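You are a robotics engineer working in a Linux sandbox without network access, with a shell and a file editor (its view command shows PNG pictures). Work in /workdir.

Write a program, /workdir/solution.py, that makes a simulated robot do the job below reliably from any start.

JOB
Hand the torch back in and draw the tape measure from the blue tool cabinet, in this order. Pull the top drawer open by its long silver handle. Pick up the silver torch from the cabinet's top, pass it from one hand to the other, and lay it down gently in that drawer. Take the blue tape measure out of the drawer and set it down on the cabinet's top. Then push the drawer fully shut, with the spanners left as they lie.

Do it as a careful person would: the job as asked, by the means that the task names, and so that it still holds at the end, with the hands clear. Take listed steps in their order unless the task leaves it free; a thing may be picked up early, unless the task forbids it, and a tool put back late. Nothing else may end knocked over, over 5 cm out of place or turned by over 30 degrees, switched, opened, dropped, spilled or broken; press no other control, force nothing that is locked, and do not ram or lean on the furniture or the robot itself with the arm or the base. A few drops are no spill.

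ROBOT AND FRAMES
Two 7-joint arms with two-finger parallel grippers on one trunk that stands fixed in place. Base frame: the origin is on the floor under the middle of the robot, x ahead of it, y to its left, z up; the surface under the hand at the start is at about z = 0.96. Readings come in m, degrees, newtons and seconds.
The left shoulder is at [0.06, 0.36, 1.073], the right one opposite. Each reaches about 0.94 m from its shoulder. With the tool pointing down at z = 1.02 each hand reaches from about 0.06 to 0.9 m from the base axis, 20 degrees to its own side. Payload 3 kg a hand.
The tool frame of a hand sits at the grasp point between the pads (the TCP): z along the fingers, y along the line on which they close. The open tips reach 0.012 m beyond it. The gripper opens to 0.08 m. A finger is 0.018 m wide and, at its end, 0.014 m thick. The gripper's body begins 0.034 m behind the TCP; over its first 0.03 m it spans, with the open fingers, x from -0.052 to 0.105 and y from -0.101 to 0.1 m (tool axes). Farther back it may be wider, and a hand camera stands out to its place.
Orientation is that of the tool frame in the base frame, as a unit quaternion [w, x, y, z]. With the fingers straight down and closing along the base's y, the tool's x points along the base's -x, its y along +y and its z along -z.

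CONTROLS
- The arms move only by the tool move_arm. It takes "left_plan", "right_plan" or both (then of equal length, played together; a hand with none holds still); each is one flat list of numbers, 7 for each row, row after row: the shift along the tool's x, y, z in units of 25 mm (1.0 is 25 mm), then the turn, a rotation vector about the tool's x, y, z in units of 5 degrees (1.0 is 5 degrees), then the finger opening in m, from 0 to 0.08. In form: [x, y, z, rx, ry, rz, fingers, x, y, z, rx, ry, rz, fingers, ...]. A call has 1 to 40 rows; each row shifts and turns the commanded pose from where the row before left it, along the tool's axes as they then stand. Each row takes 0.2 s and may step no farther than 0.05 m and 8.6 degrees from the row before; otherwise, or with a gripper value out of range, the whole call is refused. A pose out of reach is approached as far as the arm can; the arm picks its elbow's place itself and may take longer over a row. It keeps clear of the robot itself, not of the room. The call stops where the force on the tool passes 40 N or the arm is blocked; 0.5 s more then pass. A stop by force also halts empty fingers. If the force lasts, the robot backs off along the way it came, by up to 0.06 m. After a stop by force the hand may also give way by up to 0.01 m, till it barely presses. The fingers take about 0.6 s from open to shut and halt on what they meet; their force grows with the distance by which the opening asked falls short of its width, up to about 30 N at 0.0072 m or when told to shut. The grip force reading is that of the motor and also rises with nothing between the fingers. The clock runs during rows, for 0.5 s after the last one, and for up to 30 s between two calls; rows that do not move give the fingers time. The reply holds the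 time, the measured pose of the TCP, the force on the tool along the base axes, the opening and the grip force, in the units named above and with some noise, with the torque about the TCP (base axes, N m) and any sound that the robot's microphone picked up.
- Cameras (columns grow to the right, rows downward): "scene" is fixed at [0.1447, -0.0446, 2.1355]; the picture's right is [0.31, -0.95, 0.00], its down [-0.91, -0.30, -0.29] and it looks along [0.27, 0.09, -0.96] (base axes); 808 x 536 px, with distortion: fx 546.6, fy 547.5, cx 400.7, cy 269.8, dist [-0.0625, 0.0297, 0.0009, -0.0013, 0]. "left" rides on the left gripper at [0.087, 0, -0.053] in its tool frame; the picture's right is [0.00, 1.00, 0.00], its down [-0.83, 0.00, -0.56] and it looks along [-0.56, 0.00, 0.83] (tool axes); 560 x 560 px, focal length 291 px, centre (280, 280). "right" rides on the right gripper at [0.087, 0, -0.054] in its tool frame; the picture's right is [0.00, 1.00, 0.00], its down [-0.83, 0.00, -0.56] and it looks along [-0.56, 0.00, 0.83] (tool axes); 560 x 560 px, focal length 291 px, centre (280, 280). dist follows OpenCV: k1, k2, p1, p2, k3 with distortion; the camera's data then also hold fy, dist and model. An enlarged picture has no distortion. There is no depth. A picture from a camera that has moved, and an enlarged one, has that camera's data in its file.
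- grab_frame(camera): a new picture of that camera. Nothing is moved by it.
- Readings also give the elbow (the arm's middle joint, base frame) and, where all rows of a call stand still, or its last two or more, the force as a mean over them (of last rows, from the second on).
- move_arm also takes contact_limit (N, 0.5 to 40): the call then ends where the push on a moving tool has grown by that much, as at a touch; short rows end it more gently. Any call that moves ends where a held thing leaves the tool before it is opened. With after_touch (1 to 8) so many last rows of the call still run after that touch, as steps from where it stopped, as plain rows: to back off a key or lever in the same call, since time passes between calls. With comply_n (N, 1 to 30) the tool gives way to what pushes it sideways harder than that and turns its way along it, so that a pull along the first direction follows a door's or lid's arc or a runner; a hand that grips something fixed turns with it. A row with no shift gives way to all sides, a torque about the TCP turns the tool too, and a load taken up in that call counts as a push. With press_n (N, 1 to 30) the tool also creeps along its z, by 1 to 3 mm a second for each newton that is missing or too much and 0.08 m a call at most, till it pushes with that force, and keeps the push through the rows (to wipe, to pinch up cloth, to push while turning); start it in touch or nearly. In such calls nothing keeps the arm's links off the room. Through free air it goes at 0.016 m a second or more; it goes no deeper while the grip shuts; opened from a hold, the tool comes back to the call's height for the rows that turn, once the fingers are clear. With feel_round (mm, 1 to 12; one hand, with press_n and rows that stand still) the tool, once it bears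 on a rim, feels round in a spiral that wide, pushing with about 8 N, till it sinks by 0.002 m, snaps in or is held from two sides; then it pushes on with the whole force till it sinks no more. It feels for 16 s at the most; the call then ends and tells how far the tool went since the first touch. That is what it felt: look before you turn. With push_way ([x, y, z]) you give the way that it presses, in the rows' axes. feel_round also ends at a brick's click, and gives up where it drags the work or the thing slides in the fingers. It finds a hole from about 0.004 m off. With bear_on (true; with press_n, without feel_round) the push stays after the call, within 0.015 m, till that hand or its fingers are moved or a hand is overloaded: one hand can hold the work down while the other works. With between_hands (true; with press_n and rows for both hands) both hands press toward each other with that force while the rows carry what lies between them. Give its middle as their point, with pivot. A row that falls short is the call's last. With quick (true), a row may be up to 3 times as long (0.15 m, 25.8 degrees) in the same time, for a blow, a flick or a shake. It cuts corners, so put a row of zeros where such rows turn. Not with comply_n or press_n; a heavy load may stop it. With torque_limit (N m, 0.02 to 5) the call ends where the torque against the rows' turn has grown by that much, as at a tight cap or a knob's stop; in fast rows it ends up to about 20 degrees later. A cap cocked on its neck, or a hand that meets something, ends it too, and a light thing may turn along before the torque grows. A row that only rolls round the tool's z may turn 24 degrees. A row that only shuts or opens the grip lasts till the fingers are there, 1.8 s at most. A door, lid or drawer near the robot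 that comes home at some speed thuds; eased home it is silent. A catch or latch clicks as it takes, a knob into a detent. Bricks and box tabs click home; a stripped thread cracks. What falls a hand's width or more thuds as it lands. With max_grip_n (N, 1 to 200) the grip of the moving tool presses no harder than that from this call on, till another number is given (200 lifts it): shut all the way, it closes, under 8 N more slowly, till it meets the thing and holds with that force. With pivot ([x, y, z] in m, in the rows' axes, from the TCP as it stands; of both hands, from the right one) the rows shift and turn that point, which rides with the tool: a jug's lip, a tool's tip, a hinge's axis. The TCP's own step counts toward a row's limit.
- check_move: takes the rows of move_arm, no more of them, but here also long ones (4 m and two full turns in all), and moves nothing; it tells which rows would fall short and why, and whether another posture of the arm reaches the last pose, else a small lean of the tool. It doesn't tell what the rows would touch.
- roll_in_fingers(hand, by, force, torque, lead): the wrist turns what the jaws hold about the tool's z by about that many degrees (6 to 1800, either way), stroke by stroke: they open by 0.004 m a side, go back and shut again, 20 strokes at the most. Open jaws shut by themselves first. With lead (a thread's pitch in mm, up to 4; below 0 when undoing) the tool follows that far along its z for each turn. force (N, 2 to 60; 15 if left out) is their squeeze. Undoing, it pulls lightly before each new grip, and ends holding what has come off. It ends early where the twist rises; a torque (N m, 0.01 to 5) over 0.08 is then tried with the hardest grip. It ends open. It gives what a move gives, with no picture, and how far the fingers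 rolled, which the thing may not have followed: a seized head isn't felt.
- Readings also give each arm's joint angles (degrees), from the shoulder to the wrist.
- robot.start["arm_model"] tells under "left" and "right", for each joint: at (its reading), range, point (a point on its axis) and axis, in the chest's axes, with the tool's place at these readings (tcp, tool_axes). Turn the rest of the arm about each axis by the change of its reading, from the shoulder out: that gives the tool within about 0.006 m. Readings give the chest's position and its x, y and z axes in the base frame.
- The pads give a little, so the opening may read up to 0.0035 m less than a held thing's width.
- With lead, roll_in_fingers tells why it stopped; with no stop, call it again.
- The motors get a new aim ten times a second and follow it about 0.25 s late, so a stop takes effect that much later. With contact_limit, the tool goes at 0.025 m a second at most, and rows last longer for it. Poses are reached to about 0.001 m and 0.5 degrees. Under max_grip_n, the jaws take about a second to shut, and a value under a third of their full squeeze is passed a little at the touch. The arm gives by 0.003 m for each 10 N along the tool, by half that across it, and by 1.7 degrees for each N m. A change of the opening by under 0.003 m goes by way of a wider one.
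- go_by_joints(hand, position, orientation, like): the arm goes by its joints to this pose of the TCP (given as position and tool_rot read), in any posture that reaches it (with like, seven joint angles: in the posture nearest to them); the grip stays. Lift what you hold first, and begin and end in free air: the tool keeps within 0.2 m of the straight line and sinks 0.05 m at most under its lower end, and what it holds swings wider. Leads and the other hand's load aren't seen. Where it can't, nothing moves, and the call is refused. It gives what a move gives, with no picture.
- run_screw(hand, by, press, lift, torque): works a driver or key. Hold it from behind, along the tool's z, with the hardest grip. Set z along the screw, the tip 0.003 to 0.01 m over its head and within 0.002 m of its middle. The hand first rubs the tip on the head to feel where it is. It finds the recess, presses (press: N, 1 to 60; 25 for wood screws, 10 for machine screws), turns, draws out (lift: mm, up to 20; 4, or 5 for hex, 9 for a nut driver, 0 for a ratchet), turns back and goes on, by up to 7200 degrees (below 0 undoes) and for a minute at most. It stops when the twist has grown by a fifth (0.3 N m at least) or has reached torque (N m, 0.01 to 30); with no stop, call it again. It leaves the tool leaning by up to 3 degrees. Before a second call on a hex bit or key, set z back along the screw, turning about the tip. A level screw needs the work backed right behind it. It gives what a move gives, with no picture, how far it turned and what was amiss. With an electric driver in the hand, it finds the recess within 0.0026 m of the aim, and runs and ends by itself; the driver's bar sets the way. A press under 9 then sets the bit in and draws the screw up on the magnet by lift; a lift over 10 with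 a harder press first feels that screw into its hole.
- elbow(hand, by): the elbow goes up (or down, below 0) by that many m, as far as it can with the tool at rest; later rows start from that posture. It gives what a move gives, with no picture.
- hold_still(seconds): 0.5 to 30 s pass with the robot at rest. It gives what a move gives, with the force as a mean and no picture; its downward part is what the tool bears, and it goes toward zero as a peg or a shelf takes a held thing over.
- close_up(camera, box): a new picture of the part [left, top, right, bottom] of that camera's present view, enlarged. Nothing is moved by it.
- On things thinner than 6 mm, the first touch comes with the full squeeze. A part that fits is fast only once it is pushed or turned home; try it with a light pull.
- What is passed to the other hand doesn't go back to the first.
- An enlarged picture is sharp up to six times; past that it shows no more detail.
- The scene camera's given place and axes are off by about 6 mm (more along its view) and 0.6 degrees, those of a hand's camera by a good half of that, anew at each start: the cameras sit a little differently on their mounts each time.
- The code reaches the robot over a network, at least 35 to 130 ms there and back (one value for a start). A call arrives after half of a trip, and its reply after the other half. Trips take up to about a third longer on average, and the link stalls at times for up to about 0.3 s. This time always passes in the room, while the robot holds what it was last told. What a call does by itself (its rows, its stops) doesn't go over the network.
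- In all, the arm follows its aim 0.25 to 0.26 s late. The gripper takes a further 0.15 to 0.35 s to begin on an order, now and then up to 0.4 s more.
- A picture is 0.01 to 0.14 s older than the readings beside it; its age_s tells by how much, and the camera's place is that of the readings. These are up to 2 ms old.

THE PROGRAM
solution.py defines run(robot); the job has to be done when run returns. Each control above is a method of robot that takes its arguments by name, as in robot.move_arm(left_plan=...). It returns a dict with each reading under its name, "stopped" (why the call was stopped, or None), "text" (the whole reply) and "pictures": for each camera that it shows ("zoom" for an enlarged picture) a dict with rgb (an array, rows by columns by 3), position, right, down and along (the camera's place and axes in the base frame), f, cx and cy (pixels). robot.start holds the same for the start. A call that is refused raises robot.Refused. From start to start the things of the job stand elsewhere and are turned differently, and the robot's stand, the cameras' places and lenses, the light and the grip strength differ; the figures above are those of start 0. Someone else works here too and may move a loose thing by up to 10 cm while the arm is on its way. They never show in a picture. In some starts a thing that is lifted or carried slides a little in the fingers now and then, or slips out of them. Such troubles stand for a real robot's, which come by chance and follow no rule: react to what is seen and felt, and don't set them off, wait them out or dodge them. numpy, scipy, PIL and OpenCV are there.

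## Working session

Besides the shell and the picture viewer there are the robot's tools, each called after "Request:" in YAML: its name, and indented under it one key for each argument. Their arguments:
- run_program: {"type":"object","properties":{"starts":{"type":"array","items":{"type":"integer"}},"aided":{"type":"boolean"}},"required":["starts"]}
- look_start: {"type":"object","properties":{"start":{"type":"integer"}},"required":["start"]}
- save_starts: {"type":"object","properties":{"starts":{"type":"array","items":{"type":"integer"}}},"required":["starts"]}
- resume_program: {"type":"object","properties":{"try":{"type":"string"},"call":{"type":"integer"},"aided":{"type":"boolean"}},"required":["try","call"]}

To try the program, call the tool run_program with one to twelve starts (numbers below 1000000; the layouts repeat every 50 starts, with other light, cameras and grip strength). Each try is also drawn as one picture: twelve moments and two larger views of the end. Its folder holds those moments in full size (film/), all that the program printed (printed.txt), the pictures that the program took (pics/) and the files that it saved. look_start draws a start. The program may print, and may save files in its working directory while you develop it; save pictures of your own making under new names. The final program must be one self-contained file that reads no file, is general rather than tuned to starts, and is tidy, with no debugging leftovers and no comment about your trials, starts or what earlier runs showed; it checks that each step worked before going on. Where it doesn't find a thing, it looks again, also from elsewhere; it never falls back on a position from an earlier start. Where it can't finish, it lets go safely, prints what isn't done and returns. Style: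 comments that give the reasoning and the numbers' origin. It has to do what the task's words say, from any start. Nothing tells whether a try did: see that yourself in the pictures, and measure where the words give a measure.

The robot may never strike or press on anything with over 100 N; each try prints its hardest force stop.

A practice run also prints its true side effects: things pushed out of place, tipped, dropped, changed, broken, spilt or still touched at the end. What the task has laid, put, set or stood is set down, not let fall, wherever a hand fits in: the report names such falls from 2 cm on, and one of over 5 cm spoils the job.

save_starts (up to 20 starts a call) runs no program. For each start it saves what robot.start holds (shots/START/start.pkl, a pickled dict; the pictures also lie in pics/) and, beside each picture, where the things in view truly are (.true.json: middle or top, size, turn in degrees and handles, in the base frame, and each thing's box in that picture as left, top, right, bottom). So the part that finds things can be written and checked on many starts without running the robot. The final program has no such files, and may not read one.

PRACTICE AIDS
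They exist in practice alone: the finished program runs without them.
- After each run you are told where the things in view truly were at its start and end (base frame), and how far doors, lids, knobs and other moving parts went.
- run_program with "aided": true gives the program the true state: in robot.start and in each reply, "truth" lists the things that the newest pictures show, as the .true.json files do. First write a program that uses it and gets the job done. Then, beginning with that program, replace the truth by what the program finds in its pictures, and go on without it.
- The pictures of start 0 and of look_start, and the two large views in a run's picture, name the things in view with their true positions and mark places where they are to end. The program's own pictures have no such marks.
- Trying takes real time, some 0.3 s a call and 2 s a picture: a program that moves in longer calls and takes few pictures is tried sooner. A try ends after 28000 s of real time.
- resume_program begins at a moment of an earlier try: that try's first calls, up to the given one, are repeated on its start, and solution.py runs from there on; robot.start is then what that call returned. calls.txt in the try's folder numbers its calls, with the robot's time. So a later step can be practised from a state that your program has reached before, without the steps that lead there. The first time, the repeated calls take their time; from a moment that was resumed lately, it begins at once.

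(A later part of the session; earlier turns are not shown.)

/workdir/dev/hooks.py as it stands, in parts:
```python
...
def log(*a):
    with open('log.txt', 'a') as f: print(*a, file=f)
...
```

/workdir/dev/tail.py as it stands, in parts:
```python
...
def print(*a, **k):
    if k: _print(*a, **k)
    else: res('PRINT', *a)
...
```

Request:
run_program:
  starts: [64,98,101,102,103,104,105,106,107,109,110,111]
  aided: true

```text
start 64: the program ran to its end; ended at 237 s after 110 calls; force stops 0; side effects: none; picture: runs/038_start64/film.png
truly, at the start (base frame, m): top tool cabinet drawer middle [0.521, 0.11, 0.872], slid to 0.0 (shut 0.0, open 0.375); torch middle [0.489, 0.325, 0.982], turned 100.0 degrees; tool cabinet top top [0.62, 0.11, 0.96], turned -90.0 degrees; oil can middle [0.52, -0.038, 1.053], turned -80.0 degrees; measuring jug middle [0.75, -0.13, 1.032], turned -60.0 degrees
truly, at the end (base frame, m): top tool cabinet drawer middle [0.29, 0.11, 0.872], slid to 0.231 (shut 0.0, open 0.375); torch middle [0.322, 0.186, 0.871], turned 17.0 degrees; top tool cabinet drawer inside top [0.38, 0.11, 0.852], turned -90.0 degrees; tool cabinet top top [0.62, 0.11, 0.96], turned -90.0 degrees; polisher switch middle [0.415, -0.57, 0.933], turned to 0.0 degrees (shut 0.0, open 90.0)
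truly, parts that move: top tool cabinet drawer slides from 0 (shut) to 375 (open) mm: 0 at the start, 0 to 231.3 on the way, 231 at the end; polisher switch turns from 0 (shut) to 90 (open) degrees: 0 at the start, 0 to 0 on the way, 0 at the end

start 98: the program ran to its end; ended at 88 s after 49 calls; force stops 0; side effects: none; picture: runs/038_start98/film.png
truly, at the start (base frame, m): top tool cabinet drawer middle [0.503, 0.447, 0.872], slid to 0.0 (shut 0.0, open 0.375); torch middle [0.525, 0.728, 0.982], turned -103.0 degrees; tool cabinet top top [0.573, 0.516, 0.96], turned -45.0 degrees; oil can middle [0.614, 0.333, 1.053], turned -35.0 degrees
truly, at the end (base frame, m): top tool cabinet drawer middle [0.42, 0.363, 0.872], slid to 0.1174 (shut 0.0, open 0.375); torch middle [0.525, 0.728, 0.982], turned -103.0 degrees; tool cabinet top top [0.573, 0.516, 0.96], turned -45.0 degrees
truly, parts that move: top tool cabinet drawer slides from 0 (shut) to 375 (open) mm: 0 at the start, 0 to 117.4 on the way, 117.4 at the end; second tool cabinet drawer slides from 0 (shut) to 375 (open) mm: 0 at the start, 0 to 0 on the way, 0 at the end; third tool cabinet drawer slides from 0 (shut) to 375 (open) mm: 0 at the start, 0 to 0 on the way, 0 at the end; fourth tool cabinet drawer slides from 0 (shut) to 375 (open) mm: 0 at the start, 0 to 0 on the way, 0 at the end

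start 101: the program ran to its end; ended at 350 s after 184 calls; force stops 0; side effects: none; picture: runs/038_start101/film.png
truly, at the start (base frame, m): top tool cabinet drawer middle [0.671, 0.01, 0.872], slid to 0.0 (shut 0.0, open 0.375); torch middle [0.663, 0.101, 0.982], turned -20.0 degrees; tool cabinet top top [0.77, 0.01, 0.96], turned -90.0 degrees; oil can middle [0.67, -0.24, 1.053], turned -80.0 degrees; measuring jug middle [0.9, -0.23, 1.032], turned -60.0 degrees
truly, at the end (base frame, m): top tool cabinet drawer middle [0.671, 0.01, 0.872], slid to -0.0 (shut 0.0, open 0.375); torch middle [0.777, 0.095, 0.868], turned -179.0 degrees; tape measure middle [0.724, 0.015, 0.993], turned -23.0 degrees; tool cabinet top top [0.77, 0.01, 0.96], turned -90.0 degrees; polisher switch middle [0.565, -0.67, 0.933], turned to 0.0 degrees (shut 0.0, open 90.0)
truly, parts that move: top tool cabinet drawer slides from 0 (shut) to 375 (open) mm: 0 at the start, 0 to 368.4 on the way, -0 at the end; polisher switch turns from 0 (shut) to 90 (open) degrees: 0 at the start, 0 to 0 on the way, 0 at the end

start 102: the program ran to its end; ended at 249 s after 121 calls; force stops 0; side effects: none; picture: runs/038_start102/film.png
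truly, at the start (base frame, m): top tool cabinet drawer middle [0.571, -0.04, 0.872], slid to 0.0 (shut 0.0, open 0.375); torch middle [0.692, 0.149, 0.982], turned 158.0 degrees; tool cabinet top top [0.67, -0.04, 0.96], turned -90.0 degrees; oil can middle [0.57, -0.19, 1.053], turned -80.0 degrees; measuring jug middle [0.8, -0.28, 1.032], turned -60.0 degrees
truly, at the end (base frame, m): top tool cabinet drawer middle [0.571, -0.04, 0.872], slid to 0.0 (shut 0.0, open 0.375); torch middle [0.609, -0.125, 0.872], turned -14.0 degrees; tape measure middle [0.627, -0.034, 0.993], turned -177.0 degrees; tool cabinet top top [0.67, -0.04, 0.96], turned -90.0 degrees; polisher switch middle [0.465, -0.72, 0.933], turned to 0.0 degrees (shut 0.0, open 90.0)
truly, parts that move: top tool cabinet drawer slides from 0 (shut) to 375 (open) mm: 0 at the start, 0 to 262 on the way, 0 at the end; polisher switch turns from 0 (shut) to 90 (open) degrees: 0 at the start, 0 to 0 on the way, 0 at the end; vice screw bar turns from 0 (shut) to 200 (open) degrees: 0 at the start, 0 to 0 on the way, 0 at the end; vice jaw slides from 0 (shut) to 80 (open) mm: 0 at the start, 0 to 0 on the way, 0 at the end

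start 103: the program ran to its end; ended at 241 s after 122 calls; force stops 0; side effects: none; picture: runs/038_start103/film.png
truly, at the start (base frame, m): top tool cabinet drawer middle [0.621, 0.01, 0.872], slid to 0.0 (shut 0.0, open 0.375); torch middle [0.672, 0.206, 0.982], turned -86.0 degrees; tool cabinet top top [0.72, 0.01, 0.96], turned -90.0 degrees; oil can middle [0.62, -0.133, 1.053], turned -80.0 degrees; measuring jug middle [0.85, -0.23, 1.032], turned -60.0 degrees
truly, at the end (base frame, m): top tool cabinet drawer middle [0.621, 0.01, 0.872], slid to -0.0 (shut 0.0, open 0.375); torch middle [0.696, -0.088, 0.871], turned 167.0 degrees; tape measure middle [0.669, 0.073, 0.993], turned 175.0 degrees; tool cabinet top top [0.72, 0.01, 0.96], turned -90.0 degrees; polisher switch middle [0.515, -0.67, 0.933], turned to 0.0 degrees (shut 0.0, open 90.0)
truly, parts that move: top tool cabinet drawer slides from 0 (shut) to 375 (open) mm: 0 at the start, 0 to 328.8 on the way, -0 at the end; second tool cabinet drawer slides from 0 (shut) to 375 (open) mm: 0 at the start, 0 to 0 on the way, 0 at the end; third tool cabinet drawer slides from 0 (shut) to 375 (open) mm: 0 at the start, 0 to 0 on the way, 0 at the end; fourth tool cabinet drawer slides from 0 (shut) to 375 (open) mm: 0 at the start, 0 to 0 on the way, 0 at the end; vice screw bar turns from 0 (shut) to 200 (open) degrees: 0 at the start, 0 to 0 on the way, 0 at the end; vice jaw slides from 0 (shut) to 80 (open) mm: 0 at the start, 0 to 0 on the way, 0 at the end; polisher switch turns from 0 (shut) to 90 (open) degrees: 0 at the start, 0 to 0 on the way, 0 at the end

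start 104: the program ran to its end; ended at 382 s after 206 calls; force stops 0; side effects: none; picture: runs/038_start104/film.png
truly, at the start (base frame, m): top tool cabinet drawer middle [0.621, 0.06, 0.872], slid to 0.0 (shut 0.0, open 0.375); torch middle [0.779, 0.157, 0.982], turned -65.0 degrees; tool cabinet top top [0.72, 0.06, 0.96], turned -90.0 degrees; oil can middle [0.62, -0.194, 1.053], turned -80.0 degrees; measuring jug middle [0.85, -0.18, 1.032], turned -60.0 degrees
truly, at the end (base frame, m): top tool cabinet drawer middle [0.621, 0.06, 0.872], slid to -0.0 (shut 0.0, open 0.375); torch middle [0.682, -0.035, 0.869], turned 162.0 degrees; tape measure middle [0.675, 0.057, 0.993], turned 13.0 degrees; tool cabinet top top [0.72, 0.06, 0.96], turned -90.0 degrees; polisher switch middle [0.515, -0.62, 0.933], turned to 0.0 degrees (shut 0.0, open 90.0)
truly, parts that move: top tool cabinet drawer slides from 0 (shut) to 375 (open) mm: 0 at the start, 0 to 306 on the way, -0 at the end; polisher switch turns from 0 (shut) to 90 (open) degrees: 0 at the start, 0 to 0 on the way, 0 at the end

start 105: the program ran to its end; ended at 295 s after 137 calls; force stops 0; side effects: none; picture: runs/038_start105/film.png
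truly, at the start (base frame, m): top tool cabinet drawer middle [0.621, -0.04, 0.872], slid to 0.0 (shut 0.0, open 0.375); torch middle [0.642, 0.213, 0.982], turned 12.0 degrees; tool cabinet top top [0.72, -0.04, 0.96], turned -90.0 degrees; oil can middle [0.552, -0.23, 1.053], turned -80.0 degrees; measuring jug middle [0.85, -0.28, 1.032], turned -60.0 degrees
truly, at the end (base frame, m): top tool cabinet drawer middle [0.621, -0.04, 0.872], slid to -0.0 (shut 0.0, open 0.375); torch middle [0.679, 0.06, 0.872], turned 11.0 degrees; tape measure middle [0.673, -0.036, 0.993], turned -152.0 degrees; tool cabinet top top [0.72, -0.04, 0.96], turned -90.0 degrees; polisher switch middle [0.515, -0.72, 0.933], turned to 0.0 degrees (shut 0.0, open 90.0)
truly, parts that move: top tool cabinet drawer slides from 0 (shut) to 375 (open) mm: 0 at the start, 0 to 305.6 on the way, -0 at the end; vice screw bar turns from 0 (shut) to 200 (open) degrees: 0 at the start, 0 to 0 on the way, 0 at the end; vice jaw slides from 0 (shut) to 80 (open) mm: 0 at the start, 0 to 0 on the way, 0 at the end; polisher switch turns from 0 (shut) to 90 (open) degrees: 0 at the start, 0 to 0 on the way, 0 at the end

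start 106: the program ran to its end; ended at 276 s after 131 calls; force stops 0; side effects: none; picture: runs/038_start106/film.png
truly, at the start (base frame, m): top tool cabinet drawer middle [0.771, -0.04, 0.872], slid to 0.0 (shut 0.0, open 0.375); torch middle [0.824, 0.18, 0.982], turned -143.0 degrees; tool cabinet top top [0.87, -0.04, 0.96], turned -90.0 degrees; oil can middle [0.722, -0.23, 1.053], turned -80.0 degrees
truly, at the end (base frame, m): top tool cabinet drawer middle [0.771, -0.04, 0.872], slid to -0.0 (shut 0.0, open 0.375); torch middle [0.777, 0.05, 0.872], turned -180.0 degrees; tape measure middle [0.824, -0.033, 0.993], turned -19.0 degrees; tool cabinet top top [0.87, -0.04, 0.96], turned -90.0 degrees
truly, parts that move: top tool cabinet drawer slides from 0 (shut) to 375 (open) mm: 0 at the start, 0 to 368.2 on the way, -0 at the end; second tool cabinet drawer slides from 0 (shut) to 375 (open) mm: 0 at the start, 0 to 0 on the way, 0 at the end; third tool cabinet drawer slides from 0 (shut) to 375 (open) mm: 0 at the start, 0 to 0 on the way, 0 at the end; fourth tool cabinet drawer slides from 0 (shut) to 375 (open) mm: 0 at the start, 0 to 0 on the way, 0 at the end

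start 107: the program ran to its end; ended at 286 s after 149 calls; force stops 0; side effects: none; picture: runs/038_start107/film.png
truly, at the start (base frame, m): top tool cabinet drawer middle [0.621, 0.01, 0.872], slid to 0.0 (shut 0.0, open 0.375); torch middle [0.767, 0.26, 0.982], turned -28.0 degrees; tool cabinet top top [0.72, 0.01, 0.96], turned -90.0 degrees; oil can middle [0.62, -0.114, 1.053], turned -80.0 degrees; measuring jug middle [0.85, -0.23, 1.032], turned -60.0 degrees
truly, at the end (base frame, m): top tool cabinet drawer middle [0.621, 0.01, 0.872], slid to -0.0 (shut 0.0, open 0.375); torch middle [0.703, 0.108, 0.871], turned -176.0 degrees; tape measure middle [0.671, 0.079, 0.993], turned -40.0 degrees; tool cabinet top top [0.72, 0.01, 0.96], turned -90.0 degrees; polisher switch middle [0.515, -0.67, 0.933], turned to 0.0 degrees (shut 0.0, open 90.0)
truly, parts that move: top tool cabinet drawer slides from 0 (shut) to 375 (open) mm: 0 at the start, 0 to 330.1 on the way, -0 at the end; polisher switch turns from 0 (shut) to 90 (open) degrees: 0 at the start, 0 to 0 on the way, 0 at the end; vice screw bar turns from 0 (shut) to 200 (open) degrees: 0 at the start, 0 to 0 on the way, 0 at the end; vice jaw slides from 0 (shut) to 80 (open) mm: 0 at the start, 0 to 0 on the way, 0 at the end; polisher mop turns from 0 (shut) to 360 (open) degrees: 0 at the start, 0 to 0 on the way, 0 at the end

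start 109: the program ran to its end; ended at 394 s after 222 calls; force stops 0; side effects: none; picture: runs/038_start109/film.png
truly, at the start (base frame, m): top tool cabinet drawer middle [0.621, 0.01, 0.872], slid to 0.0 (shut 0.0, open 0.375); torch middle [0.815, 0.11, 0.982], turned -146.0 degrees; tool cabinet top top [0.72, 0.01, 0.96], turned -90.0 degrees; oil can middle [0.62, -0.112, 1.053], turned -80.0 degrees; measuring jug middle [0.85, -0.23, 1.032], turned -60.0 degrees
truly, at the end (base frame, m): top tool cabinet drawer middle [0.621, 0.01, 0.872], slid to 0.0001 (shut 0.0, open 0.375); torch middle [0.7, 0.094, 0.872], turned -175.0 degrees; tape measure middle [0.672, 0.024, 0.976], turned -124.0 degrees; tool cabinet top top [0.72, 0.01, 0.96], turned -90.0 degrees; polisher switch middle [0.515, -0.67, 0.933], turned to 0.0 degrees (shut 0.0, open 90.0)
truly, parts that move: top tool cabinet drawer slides from 0 (shut) to 375 (open) mm: 0 at the start, 0 to 327.6 on the way, 0.1 at the end; vice screw bar turns from 0 (shut) to 200 (open) degrees: 0 at the start, 0 to 0 on the way, 0 at the end; polisher switch turns from 0 (shut) to 90 (open) degrees: 0 at the start, 0 to 0 on the way, 0 at the end

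start 110: the program ran to its end; ended at 294 s after 146 calls; force stops 0; side effects: none; picture: runs/038_start110/film.png
truly, at the start (base frame, m): top tool cabinet drawer middle [0.571, -0.04, 0.872], slid to 0.0 (shut 0.0, open 0.375); torch middle [0.669, 0.054, 0.982], turned -93.0 degrees; tool cabinet top top [0.67, -0.04, 0.96], turned -90.0 degrees; oil can middle [0.57, -0.285, 1.053], turned -80.0 degrees; measuring jug middle [0.8, -0.28, 1.032], turned -60.0 degrees
truly, at the end (base frame, m): top tool cabinet drawer middle [0.571, -0.04, 0.872], slid to 0.0 (shut 0.0, open 0.375); tape measure middle [0.624, -0.041, 0.993], turned 145.0 degrees; tool cabinet top top [0.67, -0.04, 0.96], turned -90.0 degrees; polisher switch middle [0.465, -0.72, 0.933], turned to 0.0 degrees (shut 0.0, open 90.0)
truly, parts that move: top tool cabinet drawer slides from 0 (shut) to 375 (open) mm: 0 at the start, 0 to 256.4 on the way, 0 at the end; vice screw bar turns from 0 (shut) to 200 (open) degrees: 0 at the start, 0 to 0 on the way, 0 at the end; vice jaw slides from 0 (shut) to 80 (open) mm: 0 at the start, 0 to 0 on the way, 0 at the end; polisher switch turns from 0 (shut) to 90 (open) degrees: 0 at the start, 0 to 0 on the way, 0 at the end

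start 111: the program ran to its end; ended at 258 s after 124 calls; force stops 0; side effects: none; picture: runs/038_start111/film.png
truly, at the start (base frame, m): top tool cabinet drawer middle [0.571, 0.01, 0.872], slid to 0.0 (shut 0.0, open 0.375); torch middle [0.537, 0.186, 0.982], turned 43.0 degrees; tool cabinet top top [0.67, 0.01, 0.96], turned -90.0 degrees; oil can middle [0.614, -0.18, 1.053], turned -80.0 degrees; measuring jug middle [0.8, -0.23, 1.032], turned -60.0 degrees
truly, at the end (base frame, m): top tool cabinet drawer middle [0.571, 0.01, 0.872], slid to 0.0 (shut 0.0, open 0.375); torch middle [0.614, 0.096, 0.872], turned -16.0 degrees; tape measure middle [0.625, 0.009, 0.993], turned -160.0 degrees; tool cabinet top top [0.67, 0.01, 0.96], turned -90.0 degrees; polisher switch middle [0.465, -0.67, 0.933], turned to 0.0 degrees (shut 0.0, open 90.0)
truly, parts that move: top tool cabinet drawer slides from 0 (shut) to 375 (open) mm: 0 at the start, 0 to 278.7 on the way, 0 at the end; vice screw bar turns from 0 (shut) to 200 (open) degrees: 0 at the start, 0 to 0 on the way, 0 at the end; vice jaw slides from 0 (shut) to 80 (open) mm: 0 at the start, 0 to 0 on the way, 0 at the end; polisher switch turns from 0 (shut) to 90 (open) degrees: 0 at the start, 0 to 0 on the way, 0 at the end
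```

```bash
cd /workdir && dev/sm 38
```

```text
== 038_start64
   open 0.200 depth 0.174 lat -0.205 yaw -70 err [-8. 17.]
   PRINT Stopped: the tape measure could not be got out and on to the top. Not done: set the tape measure on the top; shut the drawer.
== 038_start98
   open 0.117 depth -0.022 lat 0.079 yaw 138 err [-3. 2.]
   PRINT Stopped: the drawer has room to come out only 0.12 m, too little to lay the torch in. Not done: pass the torch on and lay it in the drawer; set the tape measure
   cab [-1.39 -3.25 0.14] elbow-wall 0.49 wall 93
== 038_start101
   open 0.368 depth -0.169 lat -0.267 yaw -29 err [6. -2.]
   #54 SLIP L [0.175 0.07 1.06]
   #95 t176 R n12 [-0.207 0.092 1.058] [-0. -4. -0.] w0.0000 F [-0.4, -0.4, 0.5] ['heard: thud']
   #95 inhand [32.4 40.4 185.1] yaw 7.9 tilt 148 M [0.0
== 038_start102
   open 0.262 depth -0.001 lat 0.089 yaw -149 err [-2. 2.]
   cab [-0.55 -3.04 0.09] elbow-wall 0.32 wall 198
== 038_start103
   open 0.329 depth -0.168 lat 0.048 yaw 177 err [1. 0.]
== 038_start104
   open 0.306 depth -0.211 lat 0.080 yaw 12 err [3. -1.]
   #58 SLIP L [0.157 0.109 1.039]
   #96 inhand [5.2 0.5 7.6] yaw -0.3 tilt 115 M [-0.11,
   #120 SLIP R [-0.21 0.081 1.058]
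   #154 inhand [12.6 14.4 75.8] yaw 2.1 tilt 1 M [0.0, -
   #156 SLIP R [0.182 -0.002 1.079]
== 038_start105
   open 0.306 depth -0.231 lat -0.010 yaw -154 err [-0. -2.]
== 038_start106
   open 0.368 depth 0.012 lat -0.056 yaw -12 err [1. -1.]
== 038_start107
   open 0.330 depth -0.044 lat -0.078 yaw 4 err [1. -1.]
   #76 inhand [1.1 -3.4 16.1] yaw -4.5 tilt 85 M [-0.09
   #80 inhand [-1.8 -2.9 5.1] yaw -3.5 tilt 90 M [0.0, 
   #95 >> look_for ['tape', 'right'] wall 180
   cab [-0.49 3.7 -0.09] elbow-wall 0.33 wall 255
== 038_start109
   open 0.327 depth -0.264 lat -0.170 yaw -106 err [0. -3.]
   #52 SLIP L [0.276 0.07 1.054]
   #91 SLIP L [-0.066 0.509 1.256]
   #114 SLIP R [0.109 0.208 1.064]
   #162 SLIP L [-0.246 -0.176 0.984]
   cab [0.24 3.76 0.07] elbow-wall 0.25 wall 281
== 038_start110
   open 0.256 depth -0.172 lat -0.139 yaw 146 err [-2. 2.]
   #96 SLIP L [0.194 -0.003 1.079]
== 038_start111
   open 0.278 depth -0.120 lat -0.247 yaw -163 err [-1. -1.]
```

View /workdir/runs/038_start64/film.png

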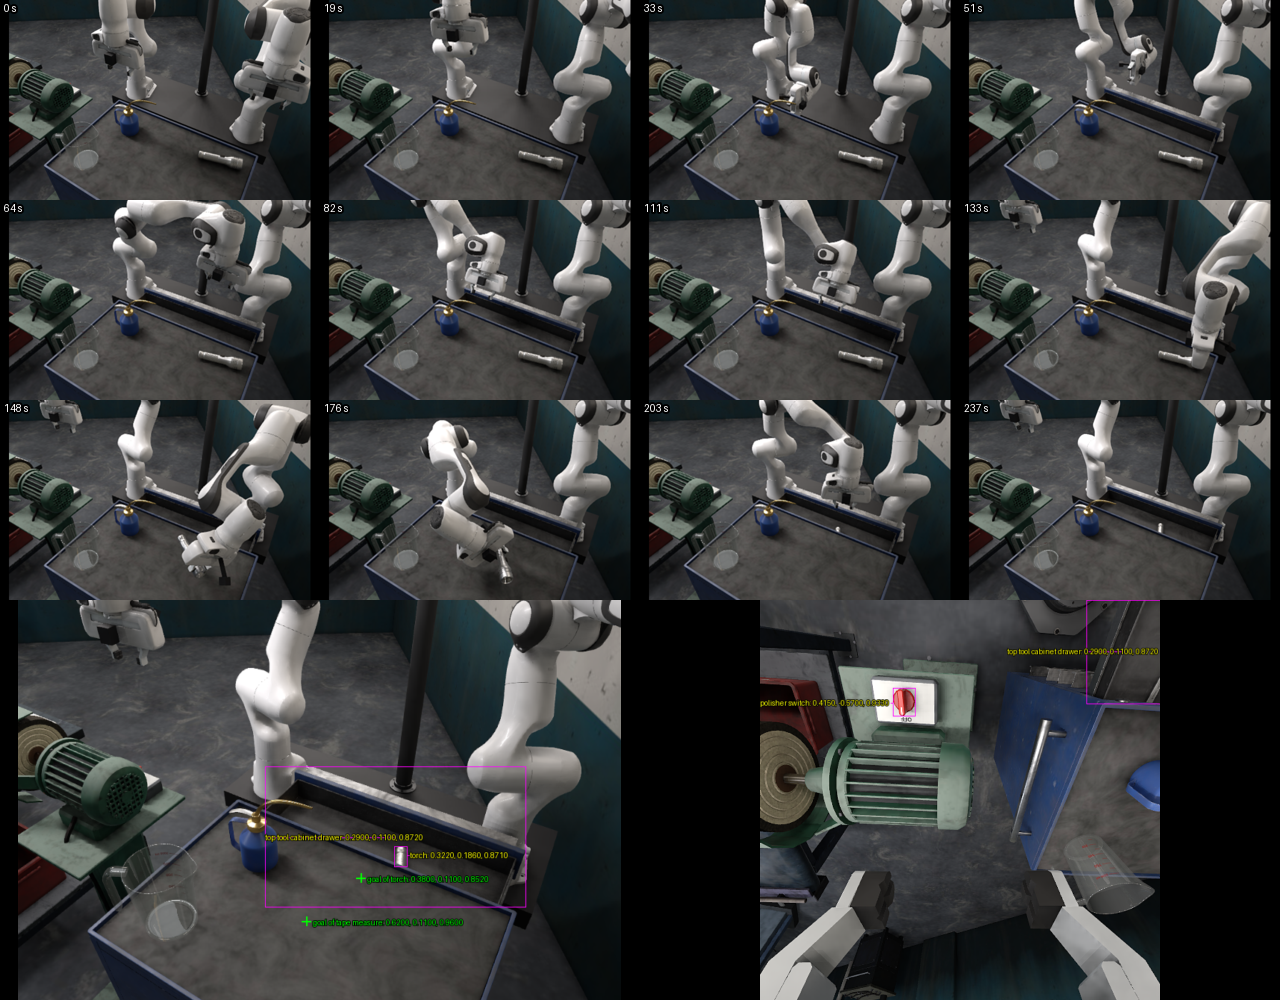

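```bash
cd /workdir && dev/lg 101 '#88 ' 190 | head -50; echo; dev/lg 107 '>> draw_tape' 190 | head -24
```

```text
#88 t162 L n3 [0.219 0.093 1.031] [-41. -2. -174.] w0.0801 F [-0.4, 0.2, 0.6] q [11 32 2 85 46 59 -184] 
#89 t164 L n6 [0.214 0.153 1.098] [-41. -2. -173.] w0.0801 F [-0.6, -0.5, -0.8] q [6 26 1 85 44 67 -183] 
#91 t167 L n12 [0.076 0.308 1.173] [-26. -2. -104.] w0.0801 F [1.2, 0.2, -0.3] q [5 -2 -9 108 26 76 -115] 
#92 t170 L n12 [-0.079 0.476 1.254] [-10. -1. -28.] w0.0801 F [0.8, -0.1, 0.3] q [-8 -24 -11 116 5 90 -46] 
#93 t172 L n8 [-0.168 0.576 1.3] [0. 0. 16.] w0.0801 F [0.0, -0.6, 1.1] q [-22 -30 -10 114 -5 96 -15] 
>> set_down ['right'] wall 140
#95 t176 R n12 [-0.207 0.092 1.058] [-0. -4. -0.] w0.0000 F [-0.4, -0.4, 0.5] q [35 -3 26 124 -3 56 62] ['heard: thud']
 inhand [32.4 40.4 185.1] yaw 7.9 tilt 148 M [0.01, -0.01, 0.01] pics []
>> after_drop [] wall 144
RES PRINT the torch slipped out of the right hand; looking for it
>> leave ['right'] wall 144
#96 t178 R n10 [-0.207 0.094 1.126] [-0. -4. -0.] w0.0198 F [0.7, 0.0, 0.0] q [35 -6 25 117 -2 66 60] 
>> look_for ['torch', 'right'] wall 145
#98 t182 R n12 [-0.002 0.017 1.331] [9. -14. 6.] w0.0797 F [0.2, -0.4, -0.5] q [25 3 15 82 -3 79 34] 
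#101 t185 R n8 [0.089 -0.134 1.332] [6. -3. 5.] w0.0797 F [0.3, -0.3, 0.9] q [15 14 8 63 2 98 17] 
 find_torch [0.135 -0.318 0.979 149.628] q0.46 true [-0.2 0.133 0.868 8.675 143.] 7.3s
#104 t190 R n12 [-0.176 0.059 1.228] [-2. -2. -2.] w0.0797 F [0.9, -0.5, 0.9] q [30 -7 24 103 0 84 55] 
#105 t192 R n4 [-0.25 0.113 1.197] [-4. -2. -3.] w0.0797 F [0.7, 0.8, -0.5] q [34 -4 30 104 -1 83 68] 
 find_torch [-0.201 0.139 0.871 8.375] q0.87 true [-0.2 0.133 0.868 8.675 143.] 4.3s
 note torch q0.87
>> reach_for ['torch', ('right',)] wall 164
#108 t196 R n12 [-0.204 0.126 1.137] [-1. -1. 78.] w0.0797 F [-0.2, -1.0, -0.5] q [34 1 28 107 -2 72 -16] 
#109 t200 R n12 [-0.155 0.141 1.072] [2. -0. 167.] w0.0797 F [1.2, 0.8, -0.2] q [29 10 31 108 -5 62 -106] 
#110 t201 R n4 [-0.143 0.145 1.055] [2. -0. -172.] w0.0797 F [0.0, 0.0, 1.0] q [27 13 32 107 -6 60 -128] 
<< grasp right cost 0.22 [-0.144 0.147 0.878 2.809 -0.142 -171.527] open 0.080 w 0.044 firm True
>> look_again ['right', 'torch'] wall 169
 note torch q0.69
<< now [-0.2 0.138 0.871 8.955] true [-0.2 0.133 0.868 8.675 143.]
#113 t206 R n22 [-0.141 0.143 0.944] [2. -0. -172.] w0.0797 F [-0.7, -0.4, 0.1] q [28 21 30 114 -13 46 -124] T6 
>> look_again ['right', 'torch'] wall 172
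 note torch q0.66
<< now [-0.202 0.136 0.871 10.226] true [-0.2 0.133 0.868 8.675 143.]
#115 t209 R n9 [-0.143 0.142 0.904] [2. -0. -172.] w0.0797 F [-0.7, -0.2, -0.4] q [29 25 28 115 -16 42 -122] T6 
>> look_again ['right', 'torch'] wall 174
 note torch q0.63
<< now [-0.202 0.134 0.871 6.069] true [-0.2 0.133 0.868 8.675 143.]
#117 t211 R n6 [-0.145 0.141 0.875] [2. -0. -172.] w0.0797 F [-0.6, 0.0, 0.1] q [30 28 27 116 -18 38 -120] T6 
#118 t212 R n3 [-0.144 0.141 0.875] [2. -0. -172.] w0.0437 F [-0.4, -0.4, -0.5] q [30 28 27 116 -18 38 -120] 
#119 t214 R n3 [-0.144 0.141 0.875] [2. -0. -172.] w0.0437 F [0.9, 0.3, 0.6] q [30 28 27 116 -18 38 -120] 
>> leave ['right'] wall 177
#120 t215 R n2 [-0.144 0.141 0.879] [2. -0. -172.] w0.0437 F [0.1, 0.2, -1.5] q [30 27 27 116 -18 39 -120] 
 inhand [1.8 0.7 -1.3] yaw 0.5 tilt 143 M [0.03, -0.09, 0.0] pics []
#121 t219 R n20 [-0.144 0.14 1.054] [2. -0. -172.] w0.0434 F [0.0, -0.1, -2.8] q [25 12 34 109 -6 59 -128] 
 inhand [1.5 0.3 -0.7] yaw 0.5 tilt 143 M [0.0, -0.08, -0.01] pics []
>> set_down ['right'] wall 181
#123 t223 R n12 [-0.164 0.115 1.055] [1. 0. 102.] w0.0434 F [-0.2, -0.1, -1.8] q [29 6 28 114 -2 60 -44] 
 inhand [0.9 1.1 -1.] yaw 0.5 tilt 141 M [-0.07, 0.01, 0.02] pics []
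#124 t226 R n12 [-0.184 0.089 1.054] [0. 0. 8.] w0.0434 F [-0.2, 0.6, -2.8] q [31 0 26 121 0 59 48] 
 inhand [1.4 0. -0.9] yaw 0.4 tilt 141 M [-0.01, 0.08, 0.02] pics []
#125 t227 R n2 [-0.186 0.086 1.055] [-0. 1. 0.] w0.0434 F [-0.9, -0.5, -2.1] q [31 0 26 121 0 60 57] 

>> draw_tape [] wall 163
>> reach_for ['tape', ('right', 'left')] wall 164
#87 t162 R n8 [-0.069 -0.081 1.058] [1. -18. 5.] w0.0717 F [0.7, 0.0, -0.8] q [44 -20 -4 147 -18 41 48] 
<< grasp right cost 0.51 [-0.049 -0.08 0.898 1.401 -18.103 4.308] open 0.072 w 0.036 firm True
>> look_again ['right', 'tape'] wall 169
 note tape q0.40
<< now [-0.041 -0.078 0.885 3.504] true [-0.044 -0.078 0.886 3.911 1.]
#90 t166 R n19 [-0.067 -0.079 0.964] [1. -18. 5.] w0.0717 F [-0.4, 0.3, 0.7] q [41 -9 -2 151 -25 25 55] T6 
>> look_again ['right', 'tape'] wall 171
 note tape q0.29
<< now [-0.043 -0.077 0.885 4.36] true [-0.044 -0.078 0.886 3.911 1.]
#92 t169 R n8 [-0.058 -0.077 0.925] [1. -18. 5.] w0.0717 F [-0.2, -0.4, 0.0] q [39 -2 -2 150 -30 19 60] T6 
>> look_again ['right', 'tape'] wall 173
 note tape q0.24
 find_tape [-0.023 -0.031 0.885 15.931] q0.14 true [-0.044 -0.078 0.886 3.911 1.] 3.8s
 note tape q0.14
<< now None true [-0.044 -0.078 0.886 3.911 1.]
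#95 t176 R n14 [-0.067 -0.081 1.057] [1. -18. 5.] w0.0717 F [-0.4, 0.1, -0.4] q [45 -20 -4 146 -18 40 48] 
>> look_for ['tape', 'right'] wall 180
#97 t180 R n12 [0.094 0.021 1.331] [9. -3. 8.] w0.0797 F [0.0, -1.1, -0.1] q [40 22 -9 51 10 100 26] 
#100 t182 R n8 [0.093 -0.136 1.33] [6. -3. 5.] w0.0797 F [0.1, -0.5, 0.1] q [34 4 -13 77 5 95 17] 
 find_tape [0.117 -0.145 0.978 -73.623] q0.01 true [-0.044 -0.078 0.886 3.911 1.] 4.1s
#103 t189 R n12 [-0.187 0.091 1.208] [-3. 1. -3.] w0.0797 F [0.4, 0.0, -0.8] q [50 -6 12 105 1 84 64] 
#104 t190 R n2 [-0.212 0.112 1.196] [-4. 1. -3.] w0.0797 F [0.2, 0.3, -0.6] q [51 -4 14 104 0 84 68] 
```

```bash
cd /workdir && cat > dev/e63.py <<'EOF'
import glob,re,numpy as np
rows={'tape':[],'torch':[]}
for f in sorted(glob.glob('/workdir/runs/0[23]*/log.txt')):
    L=[re.sub(' +',' ',l.strip()) for l in open(f)]; last={}
    for i,l in enumerate(L):
        m=re.match(r'find_(tape|torch) \[(.*?)\] q([\d.]+)',l)
        if m and float(m[3])>.28: last[m[1]]=np.array(m[2].split(),float)
        if l.startswith('>> look_again'):
            name='tape' if 'tape' in l else 'torch'; q=None; call=''
            for k in L[i+1:i+9]:
                if k.startswith('note') and q is None: q=float(k.split('q')[-1])
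                if k.startswith('<< now'):
                    t=re.findall(r'\[(.*?)\]',k); now=None if 'now None' in k else np.array(t[0].split(),float)
                    if q is not None and 'true None' not in k:
                        tr=np.array(t[-1].split(),float); prev=[x for x in L[:i] if x.startswith('>>') and 'look_again' not in x][-1].split()[1]
                        rows[name].append((q,prev,f.split('/')[-2],None if name not in last else round(float(np.linalg.norm(last[name][:2]-tr[:2])),3),now is not None))
                    if now is not None: last[name]=now
                    break
for n,th in (('tape',.33),('torch',.52)):
    print(n,len(rows[n]))
    for r in sorted(rows[n],key=lambda r:r[0]):
        if r[0]<th and r[1]=='reach_for': print('  ',r)
EOF
python3 dev/e63.py; dev/lg 107 '#104 ' 150 | grep -E 'note|now|grasp' | head -12;  dev/lg 109 '#86 ' 230 | head -12
```

```text
tape 582
   (-0.9, 'reach_for', '026_start26', 0.021, True)
   (-0.71, 'reach_for', '026_start13', 0.079, False)
   (-0.07, 'reach_for', '035_start88', 0.038, True)
   (-0.06, 'reach_for', '024_start1', 0.035, True)
   (0.21, 'reach_for', '027_start35', 0.004, True)
   (0.21, 'reach_for', '035_start75', 0.001, True)
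   (0.23, 'reach_for', '024_start1', 0.004, True)
   (0.24, 'reach_for', '029_start35', 0.002, True)
   (0.24, 'reach_for', '033_start85', 0.001, True)
   (0.24, 'reach_for', '035_start78', 0.003, True)
   (0.24, 'reach_for', '038_start107', 0.001, False)
   (0.24, 'reach_for', '038_start107', 0.001, True)
   (0.25, 'reach_for', '024_start1', 0.001, True)
   (0.25, 'reach_for', '031_start35', 0.001, True)
   (0.25, 'reach_for', '038_start110', 0.003, True)
   (0.26, 'reach_for', '027_start35', 0.002, True)
   (0.26, 'reach_for', '035_start88', 0.002, True)
   (0.27, 'reach_for', '024_start7', 0.001, True)
   (0.29, 'reach_for', '026_start13', 0.004, True)
   (0.29, 'reach_for', '038_start107', 0.003, True)
   (0.3, 'reach_for', '024_start9', 0.003, True)
   (0.3, 'reach_for', '026_start26', 0.002, True)
   (0.3, 'reach_for', '027_start31', 0.003, True)
   (0.3, 'reach_for', '035_start88', 0.001, True)
   (0.3, 'reach_for', '038_start107', 0.004, True)
   (0.31, 'reach_for', '026_start16', 0.001, True)
   (0.31, 'reach_for', '027_start31', 0.001, True)
   (0.31, 'reach_for', '028_start46', 0.004, True)
   (0.32, 'reach_for', '024_start7', 0.004, True)
   (0.32, 'reach_for', '024_start9', 0.003, True)
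   (0.32, 'reach_for', '026_start22', 0.002, True)
   (0.32, 'reach_for', '035_start87', 0.001, True)
torch 589
   (0.06, 'reach_for', '031_start35', 0.079, True)
   (0.07, 'reach_for', '038_start104', 0.074, True)
   (0.08, 'reach_for', '028_start43', 0.089, True)
   (0.14, 'reach_for', '029_start30', 0.093, True)
   (0.14, 'reach_for', '031_start25', 0.066, True)
   (0.17, 'reach_for', '024_start1', 0.08, True)
   (0.17, 'reach_for', '033_start150', 0.086, True)
   (0.17, 'reach_for', '036_start92', 0.085, True)
   (0.17, 'reach_for', '038_start107', 0.057, True)
   (0.18, 'reach_for', '028_start39', 0.094, True)
   (0.18, 'reach_for', '036_start95', 0.094, True)
   (0.2, 'reach_for', '034_start70', 0.099, True)
   (0.22, 'reach_for', '032_start59', 0.064, True)
   (0.23, 'reach_for', '037_start141', 0.076, True)
   (0.25, 'reach_for', '032_start52', 0.076, True)
   (0.25, 'reach_for', '034_start66', 0.068, True)
   (0.26, 'reach_for', '028_start42', 0.069, True)
   (0.26, 'reach_for', '034_start69', 0.027, True)
   (0.27, 'reach_for', '032_start60', 0.081, True)
   (0.27, 'reach_for', '034_start69', 0.03, True)
   (0.27, 'reach_for', '038_start109', 0.054, True)
   (0.35, 'reach_for', '034_start69', 0.069, True)
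   (0.41, 'reach_for', '034_start68', 0.096, True)
   (0.44, 'reach_for', '027_start34', 0.056, True)
   (0.44, 'reach_for', '028_start49', 0.06, True)
   (0.45, 'reach_for', '034_start68', 0.018, True)
 note tape q0.84
<< grasp right cost 0.52 [-0.049 -0.08 0.898 1.415 -17.934 4.419] open 0.072 w 0.036 firm True
 note tape q0.39
<< now [-0.04 -0.078 0.885 3.998] true [-0.044 -0.078 0.886 3.911 1.]
 note tape q0.30
<< now [-0.043 -0.079 0.885 2.531] true [-0.044 -0.078 0.886 3.911 1.]
 note tape q0.24
 note tape q0.47
<< now [-0.042 -0.076 0.885 9.981] true [-0.044 -0.078 0.886 3.911 1.]
 note tape q0.46
<< now [0.181 0.074 0.993 -39.12] true [0.181 0.072 0.993 -40.089 1.]
#86 t152 R n18 [0.157 0.149 1.038] [29. -26. 138.] w0.0800 F [-0.8, 0.2, 0.0] q [39 29 3 97 11 15 -106] T5 
#87 t154 R n3 [0.156 0.148 1.038] [29. -26. 138.] w0.0295 F [-1.3, -2.2, -0.3] q [39 29 3 98 11 15 -106] 
#88 t155 L n3 [0.099 0.208 1.033] [-36. 30. -43.] w0.0798 F [0.3, -0.8, -0.4] q [-22 21 28 103 28 88 -44] 
#89 t157 L n6 [0.14 0.26 1.094] [-36. 30. -43.] w0.0798 F [0.5, -0.4, -0.6] q [-24 26 27 86 25 100 -42] 
#91 t160 L n12 [-0.066 0.509 1.256] [-8. 6. 4.] w0.0798 F [-0.4, -0.6, 0.6] q [-40 -23 12 113 8 99 -26] STOP12: the held thing left the tool
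>> after_drop [] wall 153
RES PRINT the torch slipped out of the right hand; looking for it
>> leave ['right'] wall 153
#92 t163 R n10 [0.157 0.148 1.11] [29. -26. 137.] w0.0201 F [-1.4, 1.0, 0.1] q [39 24 2 94 9 23 -103] 
>> look_for ['torch', 'right'] wall 154
#94 t165 L n6 [-0.121 0.577 1.3] [-0. -0. 16.] w0.0798 F [0.1, -0.3, 1.1] q [-45 -29 6 114 3 96 -24] 
#96 t168 R n12 [0.12 0.076 1.235] [18. -13. 66.] w0.0799 F [-0.7, 0.1, 0.6] q [45 14 -8 83 9 62 -32] 
```

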